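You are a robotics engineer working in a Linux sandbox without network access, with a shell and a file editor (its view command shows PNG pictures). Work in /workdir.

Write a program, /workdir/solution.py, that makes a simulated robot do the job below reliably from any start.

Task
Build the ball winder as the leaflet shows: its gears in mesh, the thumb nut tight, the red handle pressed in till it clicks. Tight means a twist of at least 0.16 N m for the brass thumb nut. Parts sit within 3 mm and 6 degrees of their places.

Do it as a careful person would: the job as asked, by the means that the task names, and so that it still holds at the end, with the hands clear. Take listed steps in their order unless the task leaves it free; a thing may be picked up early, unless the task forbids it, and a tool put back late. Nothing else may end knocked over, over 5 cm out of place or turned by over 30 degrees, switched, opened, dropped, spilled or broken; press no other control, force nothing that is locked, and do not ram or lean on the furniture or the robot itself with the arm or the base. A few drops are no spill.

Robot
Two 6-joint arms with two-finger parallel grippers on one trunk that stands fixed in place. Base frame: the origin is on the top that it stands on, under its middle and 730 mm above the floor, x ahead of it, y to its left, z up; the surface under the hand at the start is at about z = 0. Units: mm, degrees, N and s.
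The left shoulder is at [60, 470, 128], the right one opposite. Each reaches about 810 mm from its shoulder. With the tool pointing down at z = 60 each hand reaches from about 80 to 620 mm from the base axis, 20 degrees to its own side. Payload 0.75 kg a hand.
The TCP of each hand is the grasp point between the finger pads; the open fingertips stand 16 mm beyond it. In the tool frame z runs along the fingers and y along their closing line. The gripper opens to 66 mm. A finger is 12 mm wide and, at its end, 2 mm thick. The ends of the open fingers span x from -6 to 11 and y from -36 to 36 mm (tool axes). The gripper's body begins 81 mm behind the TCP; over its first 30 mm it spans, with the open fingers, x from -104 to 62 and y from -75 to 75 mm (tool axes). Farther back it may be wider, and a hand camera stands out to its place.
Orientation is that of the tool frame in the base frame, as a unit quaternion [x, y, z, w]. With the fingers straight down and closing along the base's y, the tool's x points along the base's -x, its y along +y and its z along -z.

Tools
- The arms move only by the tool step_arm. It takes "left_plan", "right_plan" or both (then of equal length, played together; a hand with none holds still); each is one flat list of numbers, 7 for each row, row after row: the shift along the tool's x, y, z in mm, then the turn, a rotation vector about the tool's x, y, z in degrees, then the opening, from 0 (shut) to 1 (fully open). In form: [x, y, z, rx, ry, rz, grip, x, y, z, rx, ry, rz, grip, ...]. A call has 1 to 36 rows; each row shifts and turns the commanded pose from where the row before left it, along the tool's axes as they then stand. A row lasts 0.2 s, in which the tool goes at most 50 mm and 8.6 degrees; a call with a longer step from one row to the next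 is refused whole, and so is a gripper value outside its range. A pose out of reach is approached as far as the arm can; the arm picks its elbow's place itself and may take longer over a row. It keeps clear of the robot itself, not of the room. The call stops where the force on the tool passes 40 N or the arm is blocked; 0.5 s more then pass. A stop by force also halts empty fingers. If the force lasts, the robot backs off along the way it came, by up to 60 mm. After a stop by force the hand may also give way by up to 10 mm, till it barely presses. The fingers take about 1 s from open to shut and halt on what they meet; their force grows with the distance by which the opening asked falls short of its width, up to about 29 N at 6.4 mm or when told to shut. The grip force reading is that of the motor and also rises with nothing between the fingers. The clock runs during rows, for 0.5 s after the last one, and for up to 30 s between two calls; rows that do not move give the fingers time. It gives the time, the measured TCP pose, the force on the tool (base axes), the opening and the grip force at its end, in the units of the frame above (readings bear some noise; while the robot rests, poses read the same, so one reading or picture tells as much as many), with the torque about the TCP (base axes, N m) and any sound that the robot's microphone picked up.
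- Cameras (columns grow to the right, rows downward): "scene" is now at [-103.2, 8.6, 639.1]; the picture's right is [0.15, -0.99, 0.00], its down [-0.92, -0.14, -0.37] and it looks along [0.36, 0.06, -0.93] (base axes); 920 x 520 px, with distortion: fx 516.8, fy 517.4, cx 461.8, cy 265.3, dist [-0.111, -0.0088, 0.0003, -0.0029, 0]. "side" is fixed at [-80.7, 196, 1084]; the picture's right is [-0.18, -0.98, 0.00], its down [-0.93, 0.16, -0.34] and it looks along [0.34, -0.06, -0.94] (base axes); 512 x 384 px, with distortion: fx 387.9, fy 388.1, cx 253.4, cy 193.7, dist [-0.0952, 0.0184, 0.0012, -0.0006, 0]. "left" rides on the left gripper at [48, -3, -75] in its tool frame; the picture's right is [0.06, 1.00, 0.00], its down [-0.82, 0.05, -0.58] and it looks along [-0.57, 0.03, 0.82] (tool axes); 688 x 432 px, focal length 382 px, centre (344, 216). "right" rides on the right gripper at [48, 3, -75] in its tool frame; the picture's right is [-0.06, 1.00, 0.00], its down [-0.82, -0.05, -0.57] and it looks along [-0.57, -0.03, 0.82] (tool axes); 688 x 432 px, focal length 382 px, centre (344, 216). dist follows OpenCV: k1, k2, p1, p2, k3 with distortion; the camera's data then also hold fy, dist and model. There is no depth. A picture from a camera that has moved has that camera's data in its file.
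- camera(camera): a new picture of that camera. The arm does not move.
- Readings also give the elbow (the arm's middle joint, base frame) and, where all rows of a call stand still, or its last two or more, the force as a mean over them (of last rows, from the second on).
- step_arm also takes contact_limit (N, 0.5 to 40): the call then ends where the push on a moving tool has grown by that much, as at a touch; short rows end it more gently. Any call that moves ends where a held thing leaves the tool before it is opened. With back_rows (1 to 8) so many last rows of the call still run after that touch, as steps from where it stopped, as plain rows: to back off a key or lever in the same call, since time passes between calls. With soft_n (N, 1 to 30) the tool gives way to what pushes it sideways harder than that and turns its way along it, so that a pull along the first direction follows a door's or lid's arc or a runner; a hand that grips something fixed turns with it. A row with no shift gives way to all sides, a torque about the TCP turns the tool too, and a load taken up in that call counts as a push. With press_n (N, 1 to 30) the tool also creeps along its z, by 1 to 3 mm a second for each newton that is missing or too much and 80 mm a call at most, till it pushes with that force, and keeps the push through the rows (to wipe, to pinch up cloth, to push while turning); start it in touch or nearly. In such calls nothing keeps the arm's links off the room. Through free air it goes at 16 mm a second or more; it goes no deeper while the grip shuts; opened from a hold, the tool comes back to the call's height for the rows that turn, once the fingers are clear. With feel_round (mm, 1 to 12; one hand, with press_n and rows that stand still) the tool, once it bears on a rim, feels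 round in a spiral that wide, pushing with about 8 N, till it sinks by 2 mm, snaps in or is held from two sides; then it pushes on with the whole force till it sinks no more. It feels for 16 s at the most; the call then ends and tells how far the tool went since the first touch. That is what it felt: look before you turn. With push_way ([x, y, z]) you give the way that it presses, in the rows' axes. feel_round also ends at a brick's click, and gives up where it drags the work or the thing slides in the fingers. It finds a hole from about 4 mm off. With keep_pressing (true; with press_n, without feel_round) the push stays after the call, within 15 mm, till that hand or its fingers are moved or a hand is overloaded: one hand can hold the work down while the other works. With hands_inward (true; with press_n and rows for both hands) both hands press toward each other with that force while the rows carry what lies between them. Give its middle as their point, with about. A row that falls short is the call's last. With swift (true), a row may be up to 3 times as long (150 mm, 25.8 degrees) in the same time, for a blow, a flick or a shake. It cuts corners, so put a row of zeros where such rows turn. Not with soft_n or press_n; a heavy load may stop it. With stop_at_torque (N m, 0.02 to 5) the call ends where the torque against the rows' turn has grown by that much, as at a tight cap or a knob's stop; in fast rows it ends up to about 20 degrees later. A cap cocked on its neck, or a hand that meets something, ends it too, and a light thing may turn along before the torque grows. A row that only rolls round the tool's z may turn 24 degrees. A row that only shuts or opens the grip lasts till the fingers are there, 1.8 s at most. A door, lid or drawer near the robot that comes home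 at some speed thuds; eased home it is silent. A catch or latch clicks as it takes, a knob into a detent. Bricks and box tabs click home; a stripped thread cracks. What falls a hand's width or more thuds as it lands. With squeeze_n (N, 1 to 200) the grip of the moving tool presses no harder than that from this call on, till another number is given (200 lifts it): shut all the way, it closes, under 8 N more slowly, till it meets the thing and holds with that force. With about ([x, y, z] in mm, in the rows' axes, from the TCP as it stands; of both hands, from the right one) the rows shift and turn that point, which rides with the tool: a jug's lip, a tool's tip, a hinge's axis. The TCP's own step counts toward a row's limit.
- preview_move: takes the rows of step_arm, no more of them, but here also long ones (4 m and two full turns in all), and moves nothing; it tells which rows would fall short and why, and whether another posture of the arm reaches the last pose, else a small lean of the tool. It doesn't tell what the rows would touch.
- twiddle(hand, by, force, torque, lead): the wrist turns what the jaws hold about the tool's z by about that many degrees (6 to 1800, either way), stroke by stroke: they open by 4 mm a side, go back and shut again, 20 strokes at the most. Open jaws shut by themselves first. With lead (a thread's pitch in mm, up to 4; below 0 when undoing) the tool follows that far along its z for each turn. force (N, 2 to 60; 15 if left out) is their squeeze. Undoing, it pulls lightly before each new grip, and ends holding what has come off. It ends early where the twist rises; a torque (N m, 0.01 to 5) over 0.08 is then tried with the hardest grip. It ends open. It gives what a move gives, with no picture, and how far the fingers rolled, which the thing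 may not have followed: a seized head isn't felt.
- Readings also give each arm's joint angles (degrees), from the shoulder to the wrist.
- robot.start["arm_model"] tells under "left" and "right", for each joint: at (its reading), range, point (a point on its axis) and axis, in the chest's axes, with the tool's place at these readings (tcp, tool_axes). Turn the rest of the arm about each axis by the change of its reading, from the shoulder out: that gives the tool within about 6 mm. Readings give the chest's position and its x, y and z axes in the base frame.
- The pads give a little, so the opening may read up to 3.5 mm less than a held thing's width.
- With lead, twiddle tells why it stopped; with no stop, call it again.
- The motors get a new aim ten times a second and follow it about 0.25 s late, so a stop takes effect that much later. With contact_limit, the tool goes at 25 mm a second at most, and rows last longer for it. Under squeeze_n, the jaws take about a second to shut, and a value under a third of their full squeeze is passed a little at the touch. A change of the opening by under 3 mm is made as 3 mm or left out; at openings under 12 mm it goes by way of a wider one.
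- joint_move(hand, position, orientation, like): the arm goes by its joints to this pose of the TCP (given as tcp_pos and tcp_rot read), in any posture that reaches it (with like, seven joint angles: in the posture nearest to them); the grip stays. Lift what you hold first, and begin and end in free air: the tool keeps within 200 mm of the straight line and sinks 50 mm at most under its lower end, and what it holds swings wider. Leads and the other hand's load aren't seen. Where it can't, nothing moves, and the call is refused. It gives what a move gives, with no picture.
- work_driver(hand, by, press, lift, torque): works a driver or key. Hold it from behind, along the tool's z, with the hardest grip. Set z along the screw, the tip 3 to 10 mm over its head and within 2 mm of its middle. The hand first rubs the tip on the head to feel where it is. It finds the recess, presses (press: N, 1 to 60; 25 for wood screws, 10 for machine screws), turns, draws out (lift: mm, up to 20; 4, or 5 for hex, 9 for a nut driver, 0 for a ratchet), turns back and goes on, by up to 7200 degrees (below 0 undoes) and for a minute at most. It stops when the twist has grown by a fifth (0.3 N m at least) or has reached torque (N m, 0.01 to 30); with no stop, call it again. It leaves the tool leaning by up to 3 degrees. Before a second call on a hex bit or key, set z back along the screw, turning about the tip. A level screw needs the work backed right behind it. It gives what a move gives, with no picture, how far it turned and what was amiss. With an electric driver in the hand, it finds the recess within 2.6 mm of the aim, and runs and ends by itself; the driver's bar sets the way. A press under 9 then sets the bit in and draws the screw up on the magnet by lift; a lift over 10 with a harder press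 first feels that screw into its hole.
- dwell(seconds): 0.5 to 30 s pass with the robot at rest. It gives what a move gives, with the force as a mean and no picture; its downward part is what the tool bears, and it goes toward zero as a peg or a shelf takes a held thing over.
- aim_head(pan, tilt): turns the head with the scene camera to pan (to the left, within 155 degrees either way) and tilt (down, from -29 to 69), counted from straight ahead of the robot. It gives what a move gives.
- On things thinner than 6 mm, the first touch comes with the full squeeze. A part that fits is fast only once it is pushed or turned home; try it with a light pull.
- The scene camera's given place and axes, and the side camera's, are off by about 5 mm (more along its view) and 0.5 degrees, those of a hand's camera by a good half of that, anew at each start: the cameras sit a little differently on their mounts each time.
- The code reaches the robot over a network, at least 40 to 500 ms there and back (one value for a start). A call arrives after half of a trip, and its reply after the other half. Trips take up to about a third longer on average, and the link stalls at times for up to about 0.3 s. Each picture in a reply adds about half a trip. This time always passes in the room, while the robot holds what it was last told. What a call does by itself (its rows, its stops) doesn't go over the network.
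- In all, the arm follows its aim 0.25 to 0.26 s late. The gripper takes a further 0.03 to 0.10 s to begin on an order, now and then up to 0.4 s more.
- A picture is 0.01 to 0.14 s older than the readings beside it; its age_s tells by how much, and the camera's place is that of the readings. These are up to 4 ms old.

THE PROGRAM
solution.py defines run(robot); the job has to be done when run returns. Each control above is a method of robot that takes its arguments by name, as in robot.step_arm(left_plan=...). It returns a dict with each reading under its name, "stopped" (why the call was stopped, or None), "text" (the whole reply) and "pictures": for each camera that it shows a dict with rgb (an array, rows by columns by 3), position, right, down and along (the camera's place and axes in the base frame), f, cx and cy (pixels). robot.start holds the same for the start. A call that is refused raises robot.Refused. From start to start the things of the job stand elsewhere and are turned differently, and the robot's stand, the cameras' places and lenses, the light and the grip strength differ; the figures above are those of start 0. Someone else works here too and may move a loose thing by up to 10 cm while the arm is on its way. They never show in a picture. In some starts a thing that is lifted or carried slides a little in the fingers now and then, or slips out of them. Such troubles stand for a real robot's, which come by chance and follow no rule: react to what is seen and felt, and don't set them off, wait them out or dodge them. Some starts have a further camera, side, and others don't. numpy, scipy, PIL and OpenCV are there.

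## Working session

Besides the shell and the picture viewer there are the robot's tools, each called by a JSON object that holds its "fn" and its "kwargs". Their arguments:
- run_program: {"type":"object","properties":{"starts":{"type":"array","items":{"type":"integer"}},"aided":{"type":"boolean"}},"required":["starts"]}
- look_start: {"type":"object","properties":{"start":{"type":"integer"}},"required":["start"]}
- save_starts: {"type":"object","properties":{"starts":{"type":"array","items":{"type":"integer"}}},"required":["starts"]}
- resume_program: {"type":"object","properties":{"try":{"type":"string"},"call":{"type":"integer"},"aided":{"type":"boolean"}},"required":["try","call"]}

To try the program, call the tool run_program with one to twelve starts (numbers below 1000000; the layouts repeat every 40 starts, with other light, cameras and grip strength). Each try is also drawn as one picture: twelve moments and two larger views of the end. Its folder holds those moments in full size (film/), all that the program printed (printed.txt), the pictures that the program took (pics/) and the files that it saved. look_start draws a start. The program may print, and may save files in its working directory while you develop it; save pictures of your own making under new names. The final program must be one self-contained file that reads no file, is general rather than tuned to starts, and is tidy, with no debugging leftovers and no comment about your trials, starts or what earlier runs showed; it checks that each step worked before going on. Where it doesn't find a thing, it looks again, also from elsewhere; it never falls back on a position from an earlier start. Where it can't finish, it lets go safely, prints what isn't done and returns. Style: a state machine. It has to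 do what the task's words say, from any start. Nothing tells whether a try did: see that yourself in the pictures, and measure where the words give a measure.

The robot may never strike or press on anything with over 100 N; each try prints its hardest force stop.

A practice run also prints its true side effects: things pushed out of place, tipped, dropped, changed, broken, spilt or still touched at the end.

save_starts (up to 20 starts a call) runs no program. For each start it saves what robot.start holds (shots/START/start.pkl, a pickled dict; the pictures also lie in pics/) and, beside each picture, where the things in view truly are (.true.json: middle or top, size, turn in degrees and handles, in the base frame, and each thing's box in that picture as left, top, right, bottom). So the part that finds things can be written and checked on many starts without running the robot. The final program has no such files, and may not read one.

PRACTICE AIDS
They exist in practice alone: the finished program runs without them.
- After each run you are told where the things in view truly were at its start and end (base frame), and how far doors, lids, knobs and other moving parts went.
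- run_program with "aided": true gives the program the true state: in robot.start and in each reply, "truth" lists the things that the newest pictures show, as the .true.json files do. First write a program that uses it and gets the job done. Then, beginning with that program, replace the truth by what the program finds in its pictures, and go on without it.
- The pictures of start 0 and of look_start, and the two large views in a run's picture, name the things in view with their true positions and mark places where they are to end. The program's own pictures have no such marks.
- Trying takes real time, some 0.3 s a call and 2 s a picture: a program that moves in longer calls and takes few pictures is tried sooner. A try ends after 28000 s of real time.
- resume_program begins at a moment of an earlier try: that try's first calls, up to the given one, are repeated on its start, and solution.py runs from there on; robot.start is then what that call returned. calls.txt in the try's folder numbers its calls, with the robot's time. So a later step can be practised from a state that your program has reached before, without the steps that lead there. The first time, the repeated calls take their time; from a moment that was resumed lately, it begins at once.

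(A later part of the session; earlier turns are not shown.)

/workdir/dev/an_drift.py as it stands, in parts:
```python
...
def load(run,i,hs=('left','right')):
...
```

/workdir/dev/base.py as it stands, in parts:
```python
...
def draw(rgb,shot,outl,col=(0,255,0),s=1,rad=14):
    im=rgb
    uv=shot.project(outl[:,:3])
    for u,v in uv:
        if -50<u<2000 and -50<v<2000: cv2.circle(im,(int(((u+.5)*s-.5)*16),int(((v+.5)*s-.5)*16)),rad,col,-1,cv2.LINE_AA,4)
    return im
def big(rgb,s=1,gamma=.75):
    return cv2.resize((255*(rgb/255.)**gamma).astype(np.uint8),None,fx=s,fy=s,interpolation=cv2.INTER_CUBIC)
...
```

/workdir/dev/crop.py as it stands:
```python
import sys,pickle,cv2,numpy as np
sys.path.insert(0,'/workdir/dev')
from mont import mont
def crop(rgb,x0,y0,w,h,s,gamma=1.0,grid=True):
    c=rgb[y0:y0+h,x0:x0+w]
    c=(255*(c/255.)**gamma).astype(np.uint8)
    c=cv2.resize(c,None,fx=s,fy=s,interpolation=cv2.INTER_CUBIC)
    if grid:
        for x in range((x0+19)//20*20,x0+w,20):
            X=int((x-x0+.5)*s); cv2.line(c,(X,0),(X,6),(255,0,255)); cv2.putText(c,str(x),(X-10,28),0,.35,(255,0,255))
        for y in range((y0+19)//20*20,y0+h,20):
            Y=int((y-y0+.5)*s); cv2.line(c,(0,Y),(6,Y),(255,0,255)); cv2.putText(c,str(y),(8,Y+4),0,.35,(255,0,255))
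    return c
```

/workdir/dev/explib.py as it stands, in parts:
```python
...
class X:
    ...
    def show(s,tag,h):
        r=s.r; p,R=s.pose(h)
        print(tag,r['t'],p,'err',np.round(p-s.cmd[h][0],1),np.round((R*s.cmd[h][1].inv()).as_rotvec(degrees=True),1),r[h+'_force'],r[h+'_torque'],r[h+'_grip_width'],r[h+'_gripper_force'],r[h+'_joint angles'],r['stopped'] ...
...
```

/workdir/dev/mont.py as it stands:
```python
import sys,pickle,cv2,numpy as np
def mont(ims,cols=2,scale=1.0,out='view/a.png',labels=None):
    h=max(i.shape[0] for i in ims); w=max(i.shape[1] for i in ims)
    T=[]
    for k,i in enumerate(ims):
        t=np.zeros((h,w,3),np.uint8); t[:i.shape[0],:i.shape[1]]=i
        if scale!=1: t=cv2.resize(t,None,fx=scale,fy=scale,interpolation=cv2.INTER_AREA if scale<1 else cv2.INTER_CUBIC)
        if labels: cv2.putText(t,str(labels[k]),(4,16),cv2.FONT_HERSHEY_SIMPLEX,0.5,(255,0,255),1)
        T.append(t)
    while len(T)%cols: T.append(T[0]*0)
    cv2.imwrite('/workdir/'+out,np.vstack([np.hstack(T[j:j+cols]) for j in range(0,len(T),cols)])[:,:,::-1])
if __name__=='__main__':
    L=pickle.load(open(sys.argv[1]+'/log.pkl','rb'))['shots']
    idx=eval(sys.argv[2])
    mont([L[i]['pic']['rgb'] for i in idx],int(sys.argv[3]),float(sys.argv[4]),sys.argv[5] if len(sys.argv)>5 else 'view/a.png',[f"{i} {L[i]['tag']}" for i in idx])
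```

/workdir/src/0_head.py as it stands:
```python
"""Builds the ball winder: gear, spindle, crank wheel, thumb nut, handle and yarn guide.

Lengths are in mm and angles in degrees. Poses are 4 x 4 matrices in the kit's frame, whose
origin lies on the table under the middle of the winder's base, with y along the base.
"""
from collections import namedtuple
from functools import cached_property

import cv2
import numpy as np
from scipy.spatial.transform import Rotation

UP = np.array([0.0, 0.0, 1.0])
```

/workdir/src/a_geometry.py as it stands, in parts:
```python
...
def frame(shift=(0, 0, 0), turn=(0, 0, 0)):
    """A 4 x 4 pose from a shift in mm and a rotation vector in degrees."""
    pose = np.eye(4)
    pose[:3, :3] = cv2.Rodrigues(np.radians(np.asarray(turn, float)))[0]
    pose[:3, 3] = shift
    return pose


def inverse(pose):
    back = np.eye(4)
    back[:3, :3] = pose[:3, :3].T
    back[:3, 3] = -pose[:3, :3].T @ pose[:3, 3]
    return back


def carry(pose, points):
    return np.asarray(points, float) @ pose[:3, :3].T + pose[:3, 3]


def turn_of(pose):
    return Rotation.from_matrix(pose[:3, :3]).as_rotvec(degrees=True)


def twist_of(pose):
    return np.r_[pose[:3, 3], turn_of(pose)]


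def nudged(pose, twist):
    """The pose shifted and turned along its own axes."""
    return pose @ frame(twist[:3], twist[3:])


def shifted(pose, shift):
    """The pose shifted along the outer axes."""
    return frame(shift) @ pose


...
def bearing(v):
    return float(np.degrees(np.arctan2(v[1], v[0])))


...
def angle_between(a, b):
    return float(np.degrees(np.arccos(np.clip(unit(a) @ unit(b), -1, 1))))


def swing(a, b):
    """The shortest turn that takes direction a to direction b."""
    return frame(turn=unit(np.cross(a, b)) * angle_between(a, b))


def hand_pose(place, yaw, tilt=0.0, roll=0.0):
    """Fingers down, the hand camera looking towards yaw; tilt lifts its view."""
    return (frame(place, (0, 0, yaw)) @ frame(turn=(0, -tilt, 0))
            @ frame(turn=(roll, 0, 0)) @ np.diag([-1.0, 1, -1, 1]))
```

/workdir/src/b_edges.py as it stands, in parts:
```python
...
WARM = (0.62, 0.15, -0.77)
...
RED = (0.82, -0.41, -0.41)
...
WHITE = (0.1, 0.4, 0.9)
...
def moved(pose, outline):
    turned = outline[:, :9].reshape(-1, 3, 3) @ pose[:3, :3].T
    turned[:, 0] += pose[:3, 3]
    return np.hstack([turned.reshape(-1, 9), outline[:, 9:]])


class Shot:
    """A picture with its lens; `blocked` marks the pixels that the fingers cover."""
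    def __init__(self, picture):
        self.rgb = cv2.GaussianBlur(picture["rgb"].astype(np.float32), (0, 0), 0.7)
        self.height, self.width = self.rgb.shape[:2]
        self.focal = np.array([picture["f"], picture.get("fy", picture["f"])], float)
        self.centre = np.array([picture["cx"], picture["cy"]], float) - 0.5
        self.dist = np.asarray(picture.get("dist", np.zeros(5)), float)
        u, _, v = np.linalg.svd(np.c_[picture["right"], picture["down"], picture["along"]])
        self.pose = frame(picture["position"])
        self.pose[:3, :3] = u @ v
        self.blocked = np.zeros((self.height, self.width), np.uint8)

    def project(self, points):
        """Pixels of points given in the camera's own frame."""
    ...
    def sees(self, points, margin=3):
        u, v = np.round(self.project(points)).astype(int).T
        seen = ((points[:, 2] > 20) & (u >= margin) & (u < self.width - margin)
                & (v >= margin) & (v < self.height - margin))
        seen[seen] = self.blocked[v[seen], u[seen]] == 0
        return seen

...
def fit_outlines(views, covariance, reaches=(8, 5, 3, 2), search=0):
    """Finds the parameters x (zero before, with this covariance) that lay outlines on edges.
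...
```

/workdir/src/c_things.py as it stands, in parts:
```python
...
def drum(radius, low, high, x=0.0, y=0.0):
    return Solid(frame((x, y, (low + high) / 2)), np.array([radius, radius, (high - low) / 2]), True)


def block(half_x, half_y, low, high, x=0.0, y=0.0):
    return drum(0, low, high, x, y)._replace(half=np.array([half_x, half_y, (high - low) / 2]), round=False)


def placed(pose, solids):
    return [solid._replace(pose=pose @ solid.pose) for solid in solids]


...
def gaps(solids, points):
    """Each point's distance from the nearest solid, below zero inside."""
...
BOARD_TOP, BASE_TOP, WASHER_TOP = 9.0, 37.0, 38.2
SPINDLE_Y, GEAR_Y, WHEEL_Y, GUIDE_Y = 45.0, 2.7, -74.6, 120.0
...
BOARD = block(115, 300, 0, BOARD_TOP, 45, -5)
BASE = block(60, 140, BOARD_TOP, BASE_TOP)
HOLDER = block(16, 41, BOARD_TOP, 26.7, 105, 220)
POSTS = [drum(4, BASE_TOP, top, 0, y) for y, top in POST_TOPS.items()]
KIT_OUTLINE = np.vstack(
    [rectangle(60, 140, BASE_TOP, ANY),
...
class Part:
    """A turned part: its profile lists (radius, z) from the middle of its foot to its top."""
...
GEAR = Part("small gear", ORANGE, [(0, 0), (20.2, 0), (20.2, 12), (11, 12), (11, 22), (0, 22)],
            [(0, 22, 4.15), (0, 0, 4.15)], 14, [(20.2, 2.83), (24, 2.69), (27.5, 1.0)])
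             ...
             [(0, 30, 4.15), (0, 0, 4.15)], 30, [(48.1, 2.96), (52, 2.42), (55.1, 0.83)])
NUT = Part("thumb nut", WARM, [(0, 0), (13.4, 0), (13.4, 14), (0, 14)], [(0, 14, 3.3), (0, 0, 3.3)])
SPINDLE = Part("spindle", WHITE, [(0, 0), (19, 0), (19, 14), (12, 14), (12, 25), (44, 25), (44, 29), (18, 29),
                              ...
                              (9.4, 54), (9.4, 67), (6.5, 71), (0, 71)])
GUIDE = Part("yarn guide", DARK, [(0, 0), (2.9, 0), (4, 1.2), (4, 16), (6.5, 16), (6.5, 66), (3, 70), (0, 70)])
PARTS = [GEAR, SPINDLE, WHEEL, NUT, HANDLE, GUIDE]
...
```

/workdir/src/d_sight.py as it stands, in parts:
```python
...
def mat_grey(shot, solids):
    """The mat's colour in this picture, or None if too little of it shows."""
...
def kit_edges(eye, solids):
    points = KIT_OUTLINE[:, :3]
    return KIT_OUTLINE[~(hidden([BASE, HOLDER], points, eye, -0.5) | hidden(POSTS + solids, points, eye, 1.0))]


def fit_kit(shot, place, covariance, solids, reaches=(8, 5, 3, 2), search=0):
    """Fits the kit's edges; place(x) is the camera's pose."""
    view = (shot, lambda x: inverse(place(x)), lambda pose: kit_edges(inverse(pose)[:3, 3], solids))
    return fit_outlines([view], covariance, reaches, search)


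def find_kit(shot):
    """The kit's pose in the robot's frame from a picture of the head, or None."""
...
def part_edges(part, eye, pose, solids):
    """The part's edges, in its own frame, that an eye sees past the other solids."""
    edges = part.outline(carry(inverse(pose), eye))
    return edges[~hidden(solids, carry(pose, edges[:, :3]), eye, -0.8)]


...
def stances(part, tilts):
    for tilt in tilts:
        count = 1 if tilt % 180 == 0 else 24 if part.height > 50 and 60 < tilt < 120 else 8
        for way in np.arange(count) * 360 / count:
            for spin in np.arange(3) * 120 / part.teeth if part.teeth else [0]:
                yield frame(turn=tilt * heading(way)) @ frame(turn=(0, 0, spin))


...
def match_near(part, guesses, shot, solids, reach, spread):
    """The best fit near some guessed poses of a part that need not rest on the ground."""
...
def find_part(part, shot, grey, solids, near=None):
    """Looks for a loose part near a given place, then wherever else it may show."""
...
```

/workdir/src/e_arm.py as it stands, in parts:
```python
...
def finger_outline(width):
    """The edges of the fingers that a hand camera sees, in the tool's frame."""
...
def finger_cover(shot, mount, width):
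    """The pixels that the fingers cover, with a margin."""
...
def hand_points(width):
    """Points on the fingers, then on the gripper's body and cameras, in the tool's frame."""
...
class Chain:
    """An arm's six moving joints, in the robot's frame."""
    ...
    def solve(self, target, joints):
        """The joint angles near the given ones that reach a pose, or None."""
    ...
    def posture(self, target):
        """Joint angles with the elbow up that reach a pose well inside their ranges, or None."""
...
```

View /workdir/view/a.png

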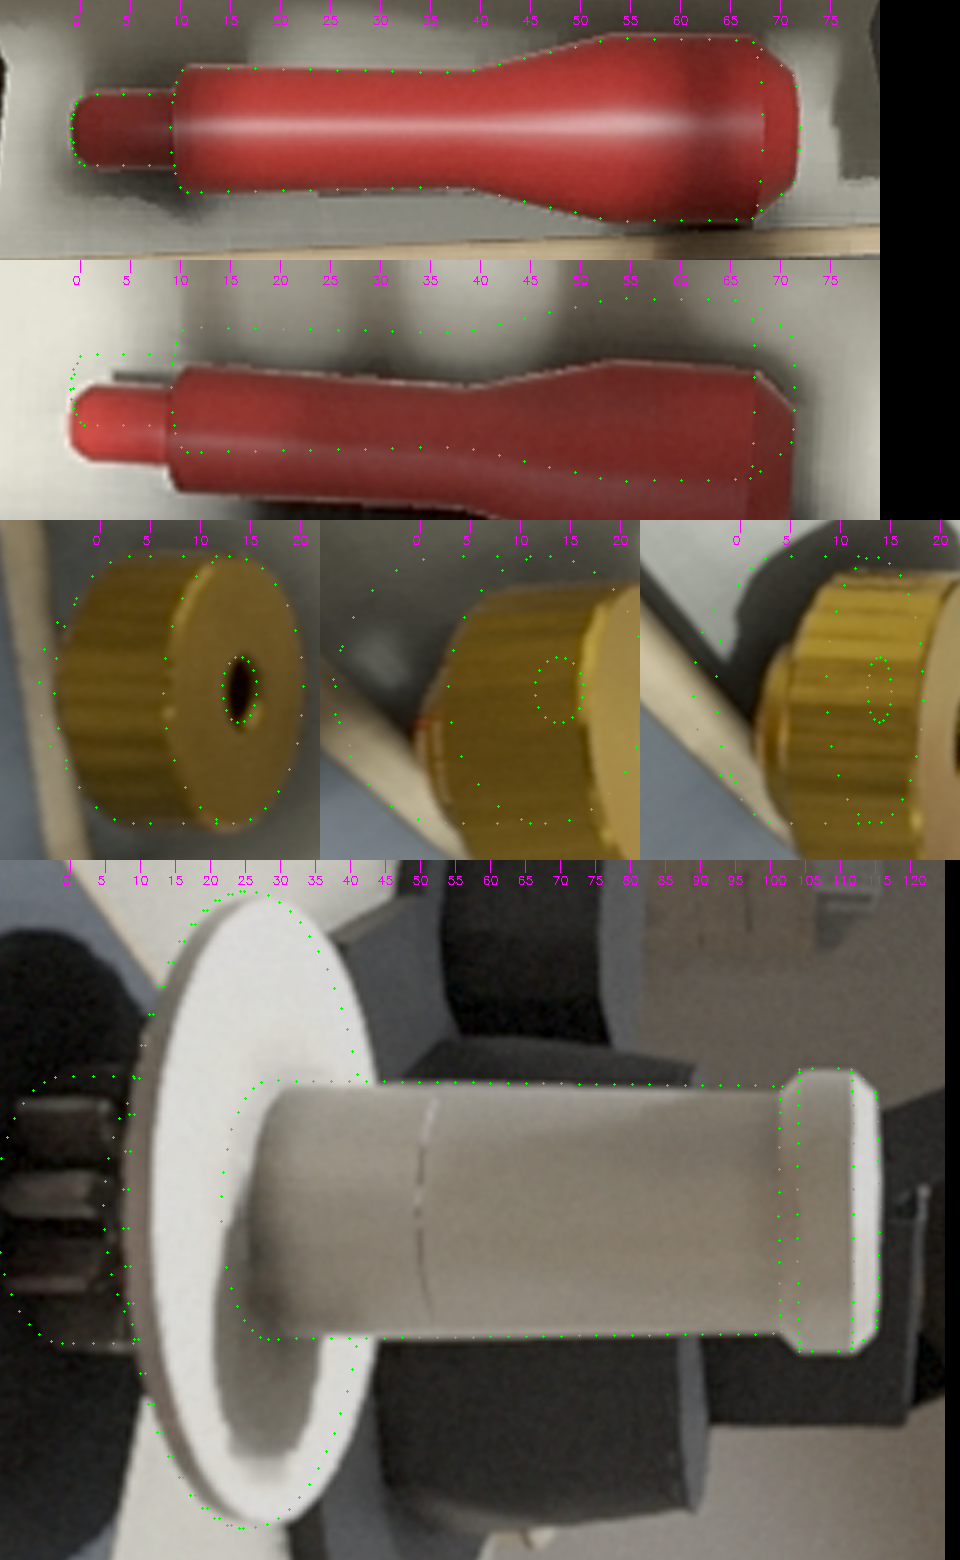

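```bash
cd /workdir && python - <<'EOF'
s=open('/workdir/src/c_things.py').read()
a=s.index('NUT = Part'); b=s.index('GUIDE = Part')
s=s[:a]+'''NUT = Part("thumb nut", WARM, [(0, 0), (9, 0), (9, 4), (13.3, 4), (13.3, 13.8), (0, 13.8)],
           [(0, 13.8, 3.3), (0, 0, 3.3)])
SPINDLE = Part("spindle", WHITE, [(0, 0), (19, 0), (19, 28), (44.2, 28), (44.2, 32), (18.4, 32), (17.6, 101.8),
                                  (20, 104.3), (20, 111.6), (17, 115), (0, 115)])
HANDLE = Part("handle", RED, [(0, 0), (2.8, 0), (3.7, 0.9), (3.7, 10.8), (6.3, 10.8), (5.75, 38.5), (9.15, 53.3),
                              (9.1, 67), (5.8, 71), (0, 71)])
'''+s[b:]
open('/workdir/src/c_things.py','w').write(s)
EOF
cat > src/f_hand.py <<'EOF'
# ---------------------------------------------------------------- the hands

class Setback(Exception):
    """A step did not work; the message says how."""


class Drift:
    """Learns, as a Gaussian process over the joint angles, how the tool lies off its reading."""

    STEADY = np.diag(np.square([0.7] * 6 + [3, 3, 3, 3, 3, 3.5] + [8, 8, 2, 0.3, 0.3, 0.8]))
    SMOOTH = np.diag(np.square([0.1, 0.2, 0.25, 0.3, 0.3, 0.4]))
    LOCAL = np.diag(np.square([0.4, 0.4, 0.5, 0.2, 0.2, 0.2]))
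    SINGLE = np.diag(np.square([0.2, 0.2, 0.3, 0.08, 0.08, 0.08]))

    def __init__(self, chain):
        self.chain, self.sites, self.evidence, self.pull = chain, [], [], []
        self.mix, self.weights = np.zeros((0, 0)), np.zeros(0)

    def site(self, joints):
        pose, jacobian = self.chain.forward(joints)
        back, outer = pose[:3, :3].T, np.zeros((6, 6))
        outer[:3, :3] = outer[3:, 3:] = back
        outer[:3, 3:] = np.radians(back @ np.cross(np.eye(3), pose[:3, 3]).T)
        return joints, np.hstack([jacobian, np.eye(6), outer])

    def kernel(self, left, right):
        (qa, a), (qb, b) = (map(np.array, zip(*sites)) for sites in (left, right))
        apart = np.sum(((qa[:, None] - qb) * (1, 1, 1, 1, 1, 0.5)) ** 2, 2)[:, None, :, None]
        steady = np.einsum("iak,jbk->iajb", a @ self.STEADY, b)
        smooth = np.einsum("iak,jbk->iajb", a[..., :6] @ self.SMOOTH, b[..., :6])
        total = steady + smooth * np.exp(-apart / 2400) + self.LOCAL[:, None] * np.exp(-apart / 200)
        return total.reshape(6 * len(left), -1)

    def expect(self, joints):
        """The tool's twist off its reading at these joint angles, and its covariance."""
        here = [self.site(joints)]
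        covariance = self.kernel(here, here) + self.SINGLE
        if not self.sites:
            return np.zeros(6), covariance
        link = self.kernel(here, self.sites)
        return link @ self.weights, covariance - link @ self.mix @ link.T

    def learn(self, joints, fit):
        """Takes in a fit that was made round the expected twist."""
        twist, covariance = self.expect(joints)
        self.pull.append(fit.evidence @ (twist + fit.x) + np.linalg.solve(covariance, fit.x))
        self.evidence.append(fit.evidence)
        self.sites.append(self.site(joints))
        for notes in (self.pull, self.evidence, self.sites):
            del notes[3:-50]
        evidence = block_diag(*self.evidence)
        kernel = self.kernel(self.sites, self.sites) + np.kron(np.eye(len(self.sites)), self.SINGLE)
        gain = np.linalg.inv(np.eye(len(kernel)) + evidence @ kernel)
        self.mix, self.weights = gain @ evidence, gain @ np.concatenate(self.pull)


class Hand:
    """One arm with its gripper and camera. Its poses are true poses in the kit's frame."""

    # How far each joint trails its aim through friction.
    SLACK = np.array([0.12, 0.85, 0.4, 0.18, 0.22, 0.18])

    def __init__(self, bench, side):
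        self.bench, self.side = bench, side
        self.chain = Chain(bench.reading["arm_model"][side], bench.reading)
        self.drift = Drift(self.chain)
        self.mount = inverse(self.read) @ Shot(bench.picture(side)).pose
        self.aim, self.slack = self.joints, np.zeros(6)
        self.opening, self.grey = FULL_OPENING, None
        self.load = self.held = None

    def value(self, name):
        return self.bench.reading[f"{self.side}_{name}"]

    @property
    def read(self):
        pose = frame(self.value("tcp_pos"))
        pose[:3, :3] = Rotation.from_quat(self.value("tcp_rot")).as_matrix()
        return pose

    @property
    def joints(self):
        angles = np.array(self.value("joint angles"))[self.chain.used]
        exact = self.chain.solve(self.read, angles)
        return angles if exact is None else exact

    @property
    def pose(self):
        return nudged(inverse(self.bench.kit) @ self.read, self.drift.expect(self.joints)[0])

    @property
    def width(self):
        return self.value("grip_width")

    def joints_for(self, target):
        """The joint readings at which the tool truly is at a pose, or None."""
        joints = self.chain.posture(self.bench.kit @ target)
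        if joints is None:
            return None
        twist = self.drift.expect(joints)[0]
        return self.chain.solve(self.bench.kit @ target @ inverse(frame(twist[:3], twist[3:])), joints)

    # -- moving

    def play(self, rows, **options):
        """Runs rows of six numbers at the present opening; tells why they stopped, if they did."""
        for first in range(0, len(rows), 36):
            plan = [float(v) for row in rows[first:first + 36] for v in (*row, self.opening / FULL_OPENING)]
            stopped = self.bench.call("step_arm", **{f"{self.side}_plan": plan}, **options)["stopped"]
            if stopped or "press_n" in options:
                self.lose_aim()
                return stopped
        return None

    def lose_aim(self):
        self.aim, self.slack = self.joints, np.zeros(6)

    def rows_to(self, targets, step):
        """Rows along straight lines through the targets that also take up the joints' slack."""
        rows, joints, forward = [], self.joints, lambda angles: self.chain.forward(angles)[0]
        for target in targets:
            start, end = joints, self.joints_for(target)
            if end is None:
                raise Setback(f"the {self.side} arm cannot reach there")
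            first, last = forward(start), forward(end)
            length = np.linalg.norm(last[:3, 3] - first[:3, 3])
            turn = max(np.abs(end - start).max(), np.linalg.norm(turn_of(inverse(first) @ last)))
            count = int(max(length / step, turn / 4.5)) + 1
            for share in np.arange(1, count + 1) / count:
                share -= 0.4 * np.sin(2 * np.pi * share) / (2 * np.pi)
                pose = forward(start + share * (end - start))
                pose[:3, 3] = first[:3, 3] + share * (last[:3, 3] - first[:3, 3])
                reached = self.chain.solve(pose, joints)
                if reached is None:
                    raise Setback(f"the {self.side} arm finds no way there")
                slack = np.clip(self.slack + 6 * (reached - joints), -self.SLACK, self.SLACK)
                aim = self.aim + reached - joints + slack - self.slack
                rows += split_row(inverse(forward(self.aim)) @ forward(aim))
                self.aim, self.slack, joints = aim, slack, reached
        return rows

    def glide(self, *targets, step=28.0, **options):
        aim, slack = self.aim, self.slack
        try:
            rows = self.rows_to(targets, step)
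        except Setback:
            self.aim, self.slack = aim, slack
            raise
        return self.play(rows + [np.zeros(6)], **options)

    def settle(self, target, point=(0, 0, 0), across=0.8, along=1.5, tries=6):
        """Corrects the tool until a point of it is this near its target, across and along the tool."""
        for left in range(tries, -1, -1):
            off = inverse(target) @ self.pose
            miss = carry(off, point) - point
            if np.hypot(miss[0], miss[1]) < across and abs(miss[2]) < along and np.linalg.norm(turn_of(off)) < 1.0:
                return True
            if not left or self.glide(target, step=10):
                return False

    def open(self, width):
        self.opening = float(np.clip(width, 0, FULL_OPENING))
        self.play([np.zeros(6)] * 2)

    # -- seeing

    def find_mount(self):
        """Fits the camera's seat on the gripper to the edges of the open fingers."""
        shot, edges, fits = Shot(self.bench.picture(self.side)), finger_outline(self.width), []
        for depth in (-7, -3.5, 0, 3.5, 7):
            guess = nudged(self.mount, (0, 0, depth, 0, 0, 0))
            fit = fit_outlines([(shot, lambda x: inverse(nudged(guess, x)), lambda pose: edges)],
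                               np.diag([2, 2, 3, 0.3, 0.3, 0.3]) ** 2, (12, 8, 5, 3, 2), 20)
            fits.append(Sighting(nudged(guess, fit.x), fit.support))
        return max(fits, key=lambda sighting: sighting.quality)

    def look(self):
        """A picture with its true pose, found from the kit's edges where these show."""
        shot, joints = Shot(self.bench.picture(self.side)), self.joints
        shot.blocked = finger_cover(shot, self.mount, self.width)
        tool, covariance = self.pose, self.drift.expect(joints)[1]
        doubt = np.sqrt(np.diag(covariance))
        search = int(min(6 * np.hypot(doubt[:2].max(), 3 * doubt[3:5].max()), 70))
        solids = self.bench.loads() + self.bench.standing()
        fit = fit_kit(shot, lambda x: nudged(tool, x) @ self.mount, covariance, solids,
                      *(((20, 12, 8, 5, 3, 2), search) if search > 12 else ((6, 4, 3, 2), 0)))
        shot.anchored = fit.support > 0.6 and fit.count > 25
        if shot.anchored:
            self.drift.learn(joints, fit)
        shot.pose = self.pose @ self.mount
        if self.grey is None and shot.anchored:
            self.grey = mat_grey(shot, FIXTURES + solids)
        return shot


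def split_row(step):
    """A step as one row, or as several where it is too long for one."""
    twist = twist_of(step)
    count = int(max(np.linalg.norm(twist[:3]) / 48, np.linalg.norm(twist[3:]) / 8.3)) + 1
    turn = frame(turn=-twist[3:] / count)[:3, :3]
    return [np.r_[np.linalg.matrix_power(turn, k) @ twist[:3], twist[3:]] / count for k in range(count)]
EOF
cat > src/g_bench.py <<'EOF'
# ---------------------------------------------------------------- the bench

class Bench:
    """The robot's link, and what is known about the things round it."""

    def __init__(self, robot):
        self.robot, self.reading = robot, robot.start
        self.kit = np.eye(4)
        self.poses = {}
        self.left, self.right = self.hands = [Hand(self, "left"), Hand(self, "right")]

    def call(self, name, **arguments):
        self.reading = getattr(self.robot, name)(**arguments)
        return self.reading

    def picture(self, camera):
        return self.robot.camera(camera=camera)["pictures"][camera]

    def other(self, hand):
        return self.right if hand is self.left else self.left

    def standing(self, but=None):
        """The solids of the parts that lie or sit somewhere."""
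        return [solid for part, pose in self.poses.items() if part is not but for solid in placed(pose, part.solids)]

    def loads(self):
        return [solid for hand in self.hands if hand.load for solid in placed(hand.pose @ hand.held, hand.load.solids)]

    def obstacles(self, but=None):
        """All that a hand must keep clear of, the ground aside."""
        body = [drum(58, 0, 60), drum(38, 0, 700, -5, 0)]
        for hand in self.hands:
            x, y = hand.chain.points[0, :2]
            body += [drum(105, 0, 22, x, y), drum(72, 0, 190, x, y)]
        return [BASE, HOLDER] + POSTS + placed(inverse(self.kit), body) + self.standing(but)

    def clearance(self, poses, points, solids):
        """The least gap, for each pose of a tool, between its points and the solids or the back."""
        cloud = np.vstack([carry(pose, points) for pose in poses])
        gap = np.minimum(gaps(solids, cloud), np.maximum(gaps([BACKDROP], cloud), 0) + 8)
        return gap.reshape(len(poses), -1).min(1)

    def travel(self, hand, target, step=28.0):
        """Takes a hand up, across and down to a pose, no higher than the way needs."""
        start, end = hand.pose, hand.joints_for(target)
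        if end is None:
            raise Setback(f"the {hand.side} arm cannot reach there")
        points = np.vstack(hand_points(hand.width))
        if hand.load:
            points = np.vstack([points, carry(hand.held, hand.load.hull)])
        way, first = [], hand.joints
        for share in np.linspace(0, 1, 25):
            pose = inverse(self.kit) @ hand.chain.forward(first + share * (end - first))[0]
            pose[:3, 3] = start[:3, 3] + share * (target[:3, 3] - start[:3, 3])
            way.append(pose)
        solids = self.obstacles() + [BOARD, TABLE]
        for level in np.arange(min(start[2, 3], target[2, 3]), 330, 12.0):
            raised = [shifted(pose, max(level - pose[2, 3], 0) * UP) for pose in way]
            cloud = np.vstack([carry(pose, points) for pose in raised])
            if gaps(solids, cloud).min() > 16:
                break
        stops = [shifted(pose, (level - pose[2, 3]) * UP) for pose in (start, target) if level > pose[2, 3] + 3]
        if level > start[2, 3] + 3 and hand.joints_for(stops[0]) is None:
            stops = stops[1:]
        stopped = hand.glide(*stops, target, step=step)
        if stopped:
            raise Setback(f"the {hand.side} arm was stopped: {stopped}")

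    def park(self, hand):
        """Takes a hand out of the way, to its own side."""
        shoulder = hand.chain.points[0]
        place = shoulder * (1, 1, 0) + (160, -0.04 * shoulder[1], 230)
        target = inverse(self.kit) @ hand_pose(place, 0)
        if np.linalg.norm(hand.pose[:3, 3] - target[:3, 3]) > 30:
            self.travel(hand, target)

    def overview(self):
        """A picture from the head with its true pose, or None if the kit does not show in it."""
        shot = Shot(self.picture("scene"))
        given = inverse(self.kit) @ shot.pose
        fit = fit_kit(shot, lambda x: nudged(given, x), np.diag([5, 5, 8, 1, 1, 1.0]) ** 2,
                      self.standing(), search=12)
        shot.pose = nudged(given, fit.x)
        return shot if fit.support > 0.5 else None
EOF
python - <<'EOF'
s=open('/workdir/src/c_things.py').read()
s=s.replace('KIT_OUTLINE = np','''FIXTURES = [BOARD, BASE, HOLDER]
TABLE = block(2000, 2000, -50, 0)
# Behind the board stand the leaflet, leaning back, and other people's things.
BACKDROP = block(200, 900, -200, 600, 200, 0)._replace(pose=frame((190, 0, 0), (0, 25, 0)) @ frame((200, 0, 200)))
KIT_OUTLINE = np''',1)
open('/workdir/src/c_things.py','w').write(s)
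s=open('/workdir/src/0_head.py').read().replace('from scipy.spatial','from scipy.linalg import block_diag\nfrom scipy.spatial')+'FULL_OPENING = 66.0\n'
open('/workdir/src/0_head.py','w').write(s)
s=open('/workdir/src/b_edges.py').read().replace("        self.blocked = np.zeros((self.height, self.width), np.uint8)\n","        self.blocked = np.zeros((self.height, self.width), np.uint8)\n        self.anchored = False\n")
open('/workdir/src/b_edges.py','w').write(s)
s=open('/workdir/src/g_bench.py').read().replace("        self.left, self.right = self.hands","        self.hands = []\n        self.left, self.right = self.hands")
open('/workdir/src/g_bench.py','w').write(s)
EOF
cat > dev/dbg.py <<'EOF'
# instrumentation for development runs (exec'd after the sources)
LOG=[]; PICS=[]; _tf=open('trace.txt','w')
def say(*a): print(*a,file=_tf,flush=True)
_call=Bench.call; _pic=Bench.picture; _look=Hand.look; NCALL=[0]
def call(self,name,**k):
    r=_call(self,name,**k); NCALL[0]+=1
    LOG.append((name,k,{a:b for a,b in r.items() if a!='pictures'}))
    extra=[l for l in r['text'].split('\n') if not l.startswith(('t:','left','right','chest','head','truth'))]
    if extra or r['stopped']: say(f'   [{NCALL[0]} t={r["t"]}]',name,{a:b for a,b in k.items() if 'plan' not in a},r['stopped'],' / '.join(extra)[:500])
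    return r
def picture(self,cam):
    r=self.robot.camera(camera=cam); NCALL[0]+=1; p=r['pictures'][cam]
    PICS.append(dict(cam=cam,pic=p,r={a:b for a,b in self.reading.items() if a not in('pictures','text')},truth=r.get('truth'),call=NCALL[0],poses={q.name:T for q,T in self.poses.items()},kit=self.kit,fits=[])); return p
def look(self):
    before=self.pose; s=_look(self); PICS[-1].update(pose=s.pose,mount=self.mount,anchored=s.anchored,load=self.load and self.load.name,held=self.held)
    say(f'   [{NCALL[0]}] pic {len(PICS)-1} {self.side} anchored={s.anchored} shift',twist_of(inverse(before)@self.pose),'at',self.pose[:3,3].round(1)); return s
Bench.call=call; Bench.picture=picture; Hand.look=look
def note(part,s,tag=''):
    if s.pose is None: say('     ',tag,part.name,'none'); return
    PICS[-1]['fits'].append((part.name,s.pose,s.quality))
    say('     ',tag,part.name,'q%.2f'%s.quality,s.pose[:3,3].round(1),'tilt %.1f'%angle_between(s.pose[:3,2],UP),'yaw %.1f'%bearing(s.pose[:3,0]))
def save(): pickle.dump(dict(log=LOG,pics=PICS),open('log.pkl','wb'))
EOF
cat > dev/show.py <<'EOF'
exec(open('/workdir/dev/base.py').read())
run=sorted(glob.glob(f'/workdir/runs/{sys.argv[1]}*'))[-1]
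P=pickle.load(open(run+'/log.pkl','rb'))['pics']; BY={p.name:p for p in PARTS}; ims=[]; idx=list(eval(sys.argv[2]))
for i in idx:
    v=P[i]; S=Shot(v['pic']); im=big(v['pic']['rgb'])
    if 'pose' in v:
        S.pose=v['pose']; back=inverse(S.pose)
        if v['cam']!='scene': S.blocked=finger_cover(S,v['mount'],v['r'][v['cam']+'_grip_width'])
        sol=[s for n,T,q in v['fits'] for s in placed(T,BY[n].solids)]+[s for n,T in v['poses'].items() for s in placed(T,BY[n].solids)]
        e=moved(back,kit_edges(S.pose[:3,3],sol)); draw(im,S,e[S.sees(e[:,:3])],(255,0,255))
        for n,T,q in v['fits']:
            e=moved(back@T,part_edges(BY[n],S.pose[:3,3],T,FIXTURES)); draw(im,S,e[S.sees(e[:,:3])])
    ims.append(im if v['cam']!='scene' else cv2.resize(im,(688,389),interpolation=cv2.INTER_AREA))
mont(ims,int(sys.argv[3]) if len(sys.argv)>3 else 3,float(sys.argv[4]) if len(sys.argv)>4 else 1.0,labels=[f"{i} {P[i]['cam']}" for i in idx])
EOF
cat > solution.py <<'EOF'
exec(open('/workdir/dev/base.py').read()); exec(open('/workdir/dev/dbg.py').read())
def run(robot):
    try: work(robot)
    finally: save()
def work(robot):
    b=Bench(robot)
    for h in b.hands:
        p=h.read[:3,3]; sh=h.chain.points[0]
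        h.glide(shifted(h.read,(min(240-p[0],0),0,max(250-p[2],0))))
        h.glide(hand_pose(sh*(1,1,0)+(160,-.04*sh[1],250),0))
    b.call('aim_head',pan=0,tilt=67)
    b.kit=find_kit(Shot(b.picture('scene'))); say('kit',twist_of(b.kit))
    S=b.overview(); PICS[-1]['pose']=S.pose; grey=mat_grey(S,FIXTURES)
    b.poses[GUIDE]=frame((105,245,11))
    for p in PARTS[:-1]:
        s=find_part(p,S,grey,FIXTURES); note(p,s); b.poses[p]=s.pose
    g=b.poses[GEAR]; h=b.left if g[1,3]>0 else b.right; sg=1 if h is b.left else -1
    for k,(y,yaw) in enumerate(((70,-80),(20,-10),(-20,-150))):
        b.travel(h,hand_pose((0,sg*y,165),sg*yaw))
        if k==0:
            m=h.find_mount(); say('mount',twist_of(inverse(h.mount)@m.pose),m.quality); h.mount=m.pose
        h.look()
    del b.poses[GEAR]
    def grasp(g): return shifted(hand_pose(g[:3,3]+30*UP,sg*-80),(0,0,0))@frame((-2,0,0))
    h.opening=42
    b.travel(h,grasp(g)@frame((10,0,-60)))
    S=h.look(); s=find_part(GEAR,S,h.grey,FIXTURES,g[:3,3]); note(GEAR,s); g=s.pose
    h.glide(grasp(g)@frame((0,0,-20))); h.settle(grasp(g)@frame((0,0,-20)))
    S=h.look(); s=find_part(GEAR,S,h.grey,FIXTURES,g[:3,3]); note(GEAR,s); g=s.pose
    def off(T,pt=(0,0,0)): o=inverse(T)@h.pose; return np.r_[carry(o,pt)-pt,turn_of(o)]
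    T=grasp(g); h.glide(T,step=8); say('down',off(T))
    for k in range(4):
        if h.settle(T,tries=0): break
        h.glide(T); say('settle',off(T))
    h.open(0); say('width',h.width,h.value('gripper_force'),off(T))
    h.load=GEAR; h.held=inverse(h.pose)@g
    def see():
        S=h.look(); s=match_near(GEAR,[h.pose@h.held],S,FIXTURES,6,(2,2,2,4,4,4)); note(GEAR,s)
        new=inverse(h.pose)@s.pose; say('      in hand change',twist_of(inverse(h.held)@new)); h.held=new
    see(); h.glide(shifted(h.pose,25*UP)); see()
    def tool_at(z):
        part=h.pose@h.held; part=swing(part[:3,2],UP)@part; part[:3,3]=(0,GEAR_Y,z); return part@inverse(h.held)
    b.travel(h,shifted(tool_at(59.5),20*UP)); see()
    pt=h.held[:3,3]
    T=tool_at(63)
    for k in range(8): h.glide(T,step=8); say('settle',off(T,pt))
    see(); T=tool_at(63); bias=np.zeros(3)
    for k in range(6):
        h.glide(shifted(T,12*UP-bias),shifted(T,-bias),step=8); e=carry(h.pose,pt)-carry(T,pt); bias=bias+.7*e; say('repeat',e,bias)
    see(); T=tool_at(63); h.settle(T,pt); say('off',off(T,pt))
    h.glide(tool_at(50),step=3,contact_limit=6); say('insert',(h.pose@h.held)[:3,3],h.value('force')); 
    h.play([np.zeros(6)]*3); say('still',(h.pose@h.held)[:3,3],h.value('force')); see()
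    h.play([np.zeros(6)]*3,press_n=6,feel_round=4); say('felt',(h.pose@h.held)[:3,3],h.value('force')); see()
    h.play([np.zeros(6)]*3); say('still',(h.pose@h.held)[:3,3],h.value('force'))
    h.open(42); h.load=None; say('open',h.pose[:3,3])
    T=shifted(h.pose,40*UP); h.glide(T); say('up',off(T)); S=h.look()
    s=match_near(GEAR,[frame((0,GEAR_Y,WASHER_TOP))@x for x in stances(GEAR,[0])],S,FIXTURES,6,(2,2,2,4,4,4)); note(GEAR,s)
EOF
```

```text
(no output)
```

{"fn": "run_program", "kwargs": {"starts": [0]}}

```text
start 0: the program ran to its end; ended at 100 s after 58 calls; force stops 0; side effects: none; picture: runs/008_start0/film.png
truly, at the start (base frame, mm): small gear middle [258.0, -145.0, 20.0], turned 78.0 degrees; yarn spindle middle [124.0, 282.0, 67.0], turned 71.0 degrees; crank wheel middle [150.0, -205.0, 24.0], turned -90.0 degrees; yarn guide middle [250.0, 270.0, 63.0], turned -90.0 degrees; brass thumb nut middle [234.0, -64.0, 16.0], turned -77.0 degrees; crank handle middle [203.0, 212.0, 17.0], turned 112.0 degrees; ball winder leaflet middle [460.0, 300.0, 133.0], turned -90.0 degrees; red jumper middle [466.0, -107.0, 24.0], its own corners (two of the hem, then the upper outer ends) [[479.0, -11.0, 5.0], [554.0, -193.0, 3.0], [491.0, -150.0, 8.0], [411.0, -112.0, 3.0]], the middle of its top edge [532.0, -83.0, 1.0], 20% lying open
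truly, at the end (base frame, mm): small gear middle [144.0, 28.0, 50.0], turned 80.0 degrees; yarn spindle middle [124.0, 282.0, 67.0], turned 71.0 degrees; crank wheel middle [150.0, -205.0, 24.0], turned -90.0 degrees; yarn guide middle [250.0, 270.0, 63.0], turned -90.0 degrees; brass thumb nut middle [234.0, -64.0, 16.0], turned -77.0 degrees; crank handle middle [203.0, 212.0, 17.0], turned 112.0 degrees; ball winder base middle [145.0, 25.0, 49.0], turned -90.0 degrees; winder project board middle [190.0, 20.0, 14.0], turned -90.0 degrees; ball winder leaflet middle [460.0, 300.0, 133.0], turned -90.0 degrees; red jumper middle [466.0, -107.0, 24.0], its own corners (two of the hem, then the upper outer ends) [[479.0, -11.0, 5.0], [554.0, -193.0, 3.0], [491.0, -150.0, 8.0], [411.0, -112.0, 3.0]], the middle of its top edge [532.0, -83.0, 1.0], 20% lying open
```

```bash
cd /workdir && cat runs/008_start0/trace.txt
```

```text
kit [141.72  31.23   0.     0.     0.    -0.15]
       small gear q0.75 [ 113.4 -170.1    8.8] tilt 0.0 yaw 0.6
       spindle q0.66 [-20.4 257.6   8.8] tilt 0.0 yaw 0.1
       crank wheel q0.80 [   5.2 -230.2    8.8] tilt 0.1 yaw 6.0
       thumb nut q0.93 [ 89.3 -89.2   8.9] tilt 0.0 yaw 0.0
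       handle q0.87 [ 86.  207.8  14.1] tilt 85.2 yaw -48.1
mount [-0.23  0.2   2.35 -0.2  -0.34  0.08] 0.8605445161813036
   [12] pic 5 right anchored=True shift [-2.78  3.74 -1.57 -1.02  0.54 -4.53] at [ -2.3 -64.2 156.9]
   [14] pic 6 right anchored=True shift [-0.55  0.87  0.86  1.26  0.3  -0.19] at [  0.1 -20.  164.9]
   [16] pic 7 right anchored=True shift [ 0.08 -1.86  0.45  0.06 -0.25 -0.15] at [  1.2  21.7 164.5]
   [18] pic 8 right anchored=True shift [ 0.48  0.83 -0.11 -0.05 -0.11  0.11] at [ 109.4 -178.4   98.9]
       small gear q0.77 [ 113.  -169.6    8.3] tilt 0.1 yaw 0.7
   [21] pic 9 right anchored=True shift [ 0.01  0.08  0.09 -0.01  0.   -0.  ] at [ 113.2 -167.9   57.8]
       small gear q0.79 [ 112.9 -169.6    8.9] tilt 0.0 yaw 0.8
down [ 0.57  1.24 -0.54  0.    0.01  0.1 ]
settle [ 0.22 -0.74 -0.33  0.08 -0.08 -0.38]
width 20.9 28.8 [-0.34 -1.05 -0.32  0.07 -0.24 -0.38]
   [25] pic 10 right anchored=False shift [0. 0. 0. 0. 0. 0.] at [ 114.3 -167.4   39.2]
       small gear q0.76 [ 113.9 -169.5    8.9] tilt 0.3 yaw 0.8
      in hand change [ 1.05 -0.01  0.06  0.13  0.25  0.  ]
   [27] pic 11 right anchored=True shift [-0.    0.02  0.01 -0.    0.01 -0.01] at [ 113.4 -169.1   61.4]
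       small gear q0.73 [ 112.9 -171.2   30.7] tilt 0.6 yaw 0.8
      in hand change [ 0.11  0.32 -0.47  0.35 -0.15  0.03]
   [29] pic 12 right anchored=True shift [ 0.36 -0.05  0.06  0.02  0.06  0.04] at [ -0.6   5.7 109.7]
       small gear q0.67 [-0.6  4.1 78.1] tilt 0.1 yaw 0.6
      in hand change [ 0.07  0.4  -0.94  0.09  0.26 -0.07]
settle [ 1.44  0.26 -0.26  0.15  0.44  0.28]
settle [ 1.07  0.4   2.64 -0.02  0.12 -0.12]
settle [ 0.14 -0.01 -0.84  0.06  0.2   0.28]
settle [0.48 0.41 1.75 0.14 0.11 0.04]
settle [ 1.57  0.51  2.32 -0.18  0.28 -0.37]
settle [ 0.07 -0.25 -0.73  0.14  0.11  0.2 ]
settle [0.26 1.45 0.84 0.14 0.12 0.04]
settle [ 1.91 -0.35  0.43 -0.17  0.45  0.03]
   [38] pic 13 right anchored=True shift [ 0.07 -0.29  0.01 -0.01  0.02  0.01] at [ 0.5  2.6 94.2]
       small gear q0.62 [ 0.3  0.7 62.4] tilt 0.4 yaw 0.5
      in hand change [-0.03  0.12 -0.2   0.16  0.01 -0.03]
repeat [ 0.66  0.12 -0.29] [ 0.46  0.09 -0.2 ]
repeat [-1.03  1.7   4.6 ] [-0.26  1.27  3.02]
repeat [ 0.32 -1.3  -0.87] [-0.04  0.36  2.41]
repeat [-0.84 -0.14 -1.54] [-0.63  0.27  1.33]
repeat [ 1.53 -2.03 -4.45] [ 0.45 -1.16 -1.78]
repeat [-1.19  1.87  4.43] [-0.38  0.15  1.32]
   [45] pic 14 right anchored=True shift [-0.01 -0.07 -0.01 -0.03 -0.01  0.01] at [-1.   6.2 99.3]
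       small gear q0.66 [-1.1  4.6 67.4] tilt 0.1 yaw 0.2
      in hand change [ 0.07 -0.   -0.05 -0.1  -0.03 -0.06]
off [-0.7   0.31 -0.68  0.1  -0.26  0.34]
insert [ 0.36  2.96 54.66] [0.1, 1.4, 3.8]
still [ 0.36  2.96 54.56] [0.1, 1.8, 4.8]
   [52] pic 15 right anchored=True shift [ 0.03  0.02 -0.13 -0.03  0.02 -0.01] at [ 0.2  4.3 86.6]
       small gear q0.65 [ 0.3  2.8 55. ] tilt 0.6 yaw 0.1
      in hand change [ 0.   -0.14  0.33 -0.17 -0.27  0.02]
   [53 t=95.4] step_arm {'press_n': 6, 'feel_round': 4} None the right tool went since the first touch: [-0.1, -0.1, -0.3]
felt [-0.17  3.63 37.54] [8.1, 26.6, 9.4]
   [54] pic 16 right anchored=True shift [ 0.13 -0.31  0.12  0.04 -0.04  0.07] at [-0.   4.2 69. ]
       small gear q0.56 [ 0.1  2.8 37.4] tilt 0.9 yaw -1.1
      in hand change [-0.05 -0.69  0.02 -1.14 -0.17 -0.6 ]
still [ 0.08  2.58 37.42] [8.2, 25.2, 9.6]
open [ 1.24  0.66 69.04]
up [ 6.36  8.16 16.94 -0.41  2.79 -0.57]
   [58] pic 17 right anchored=True shift [-0.01 -0.11 -0.17 -0.   -0.04  0.  ] at [-7.5 -3.8 92. ]
       small gear q0.71 [-0.6  2.1 38.1] tilt 0.6 yaw 2.3
```

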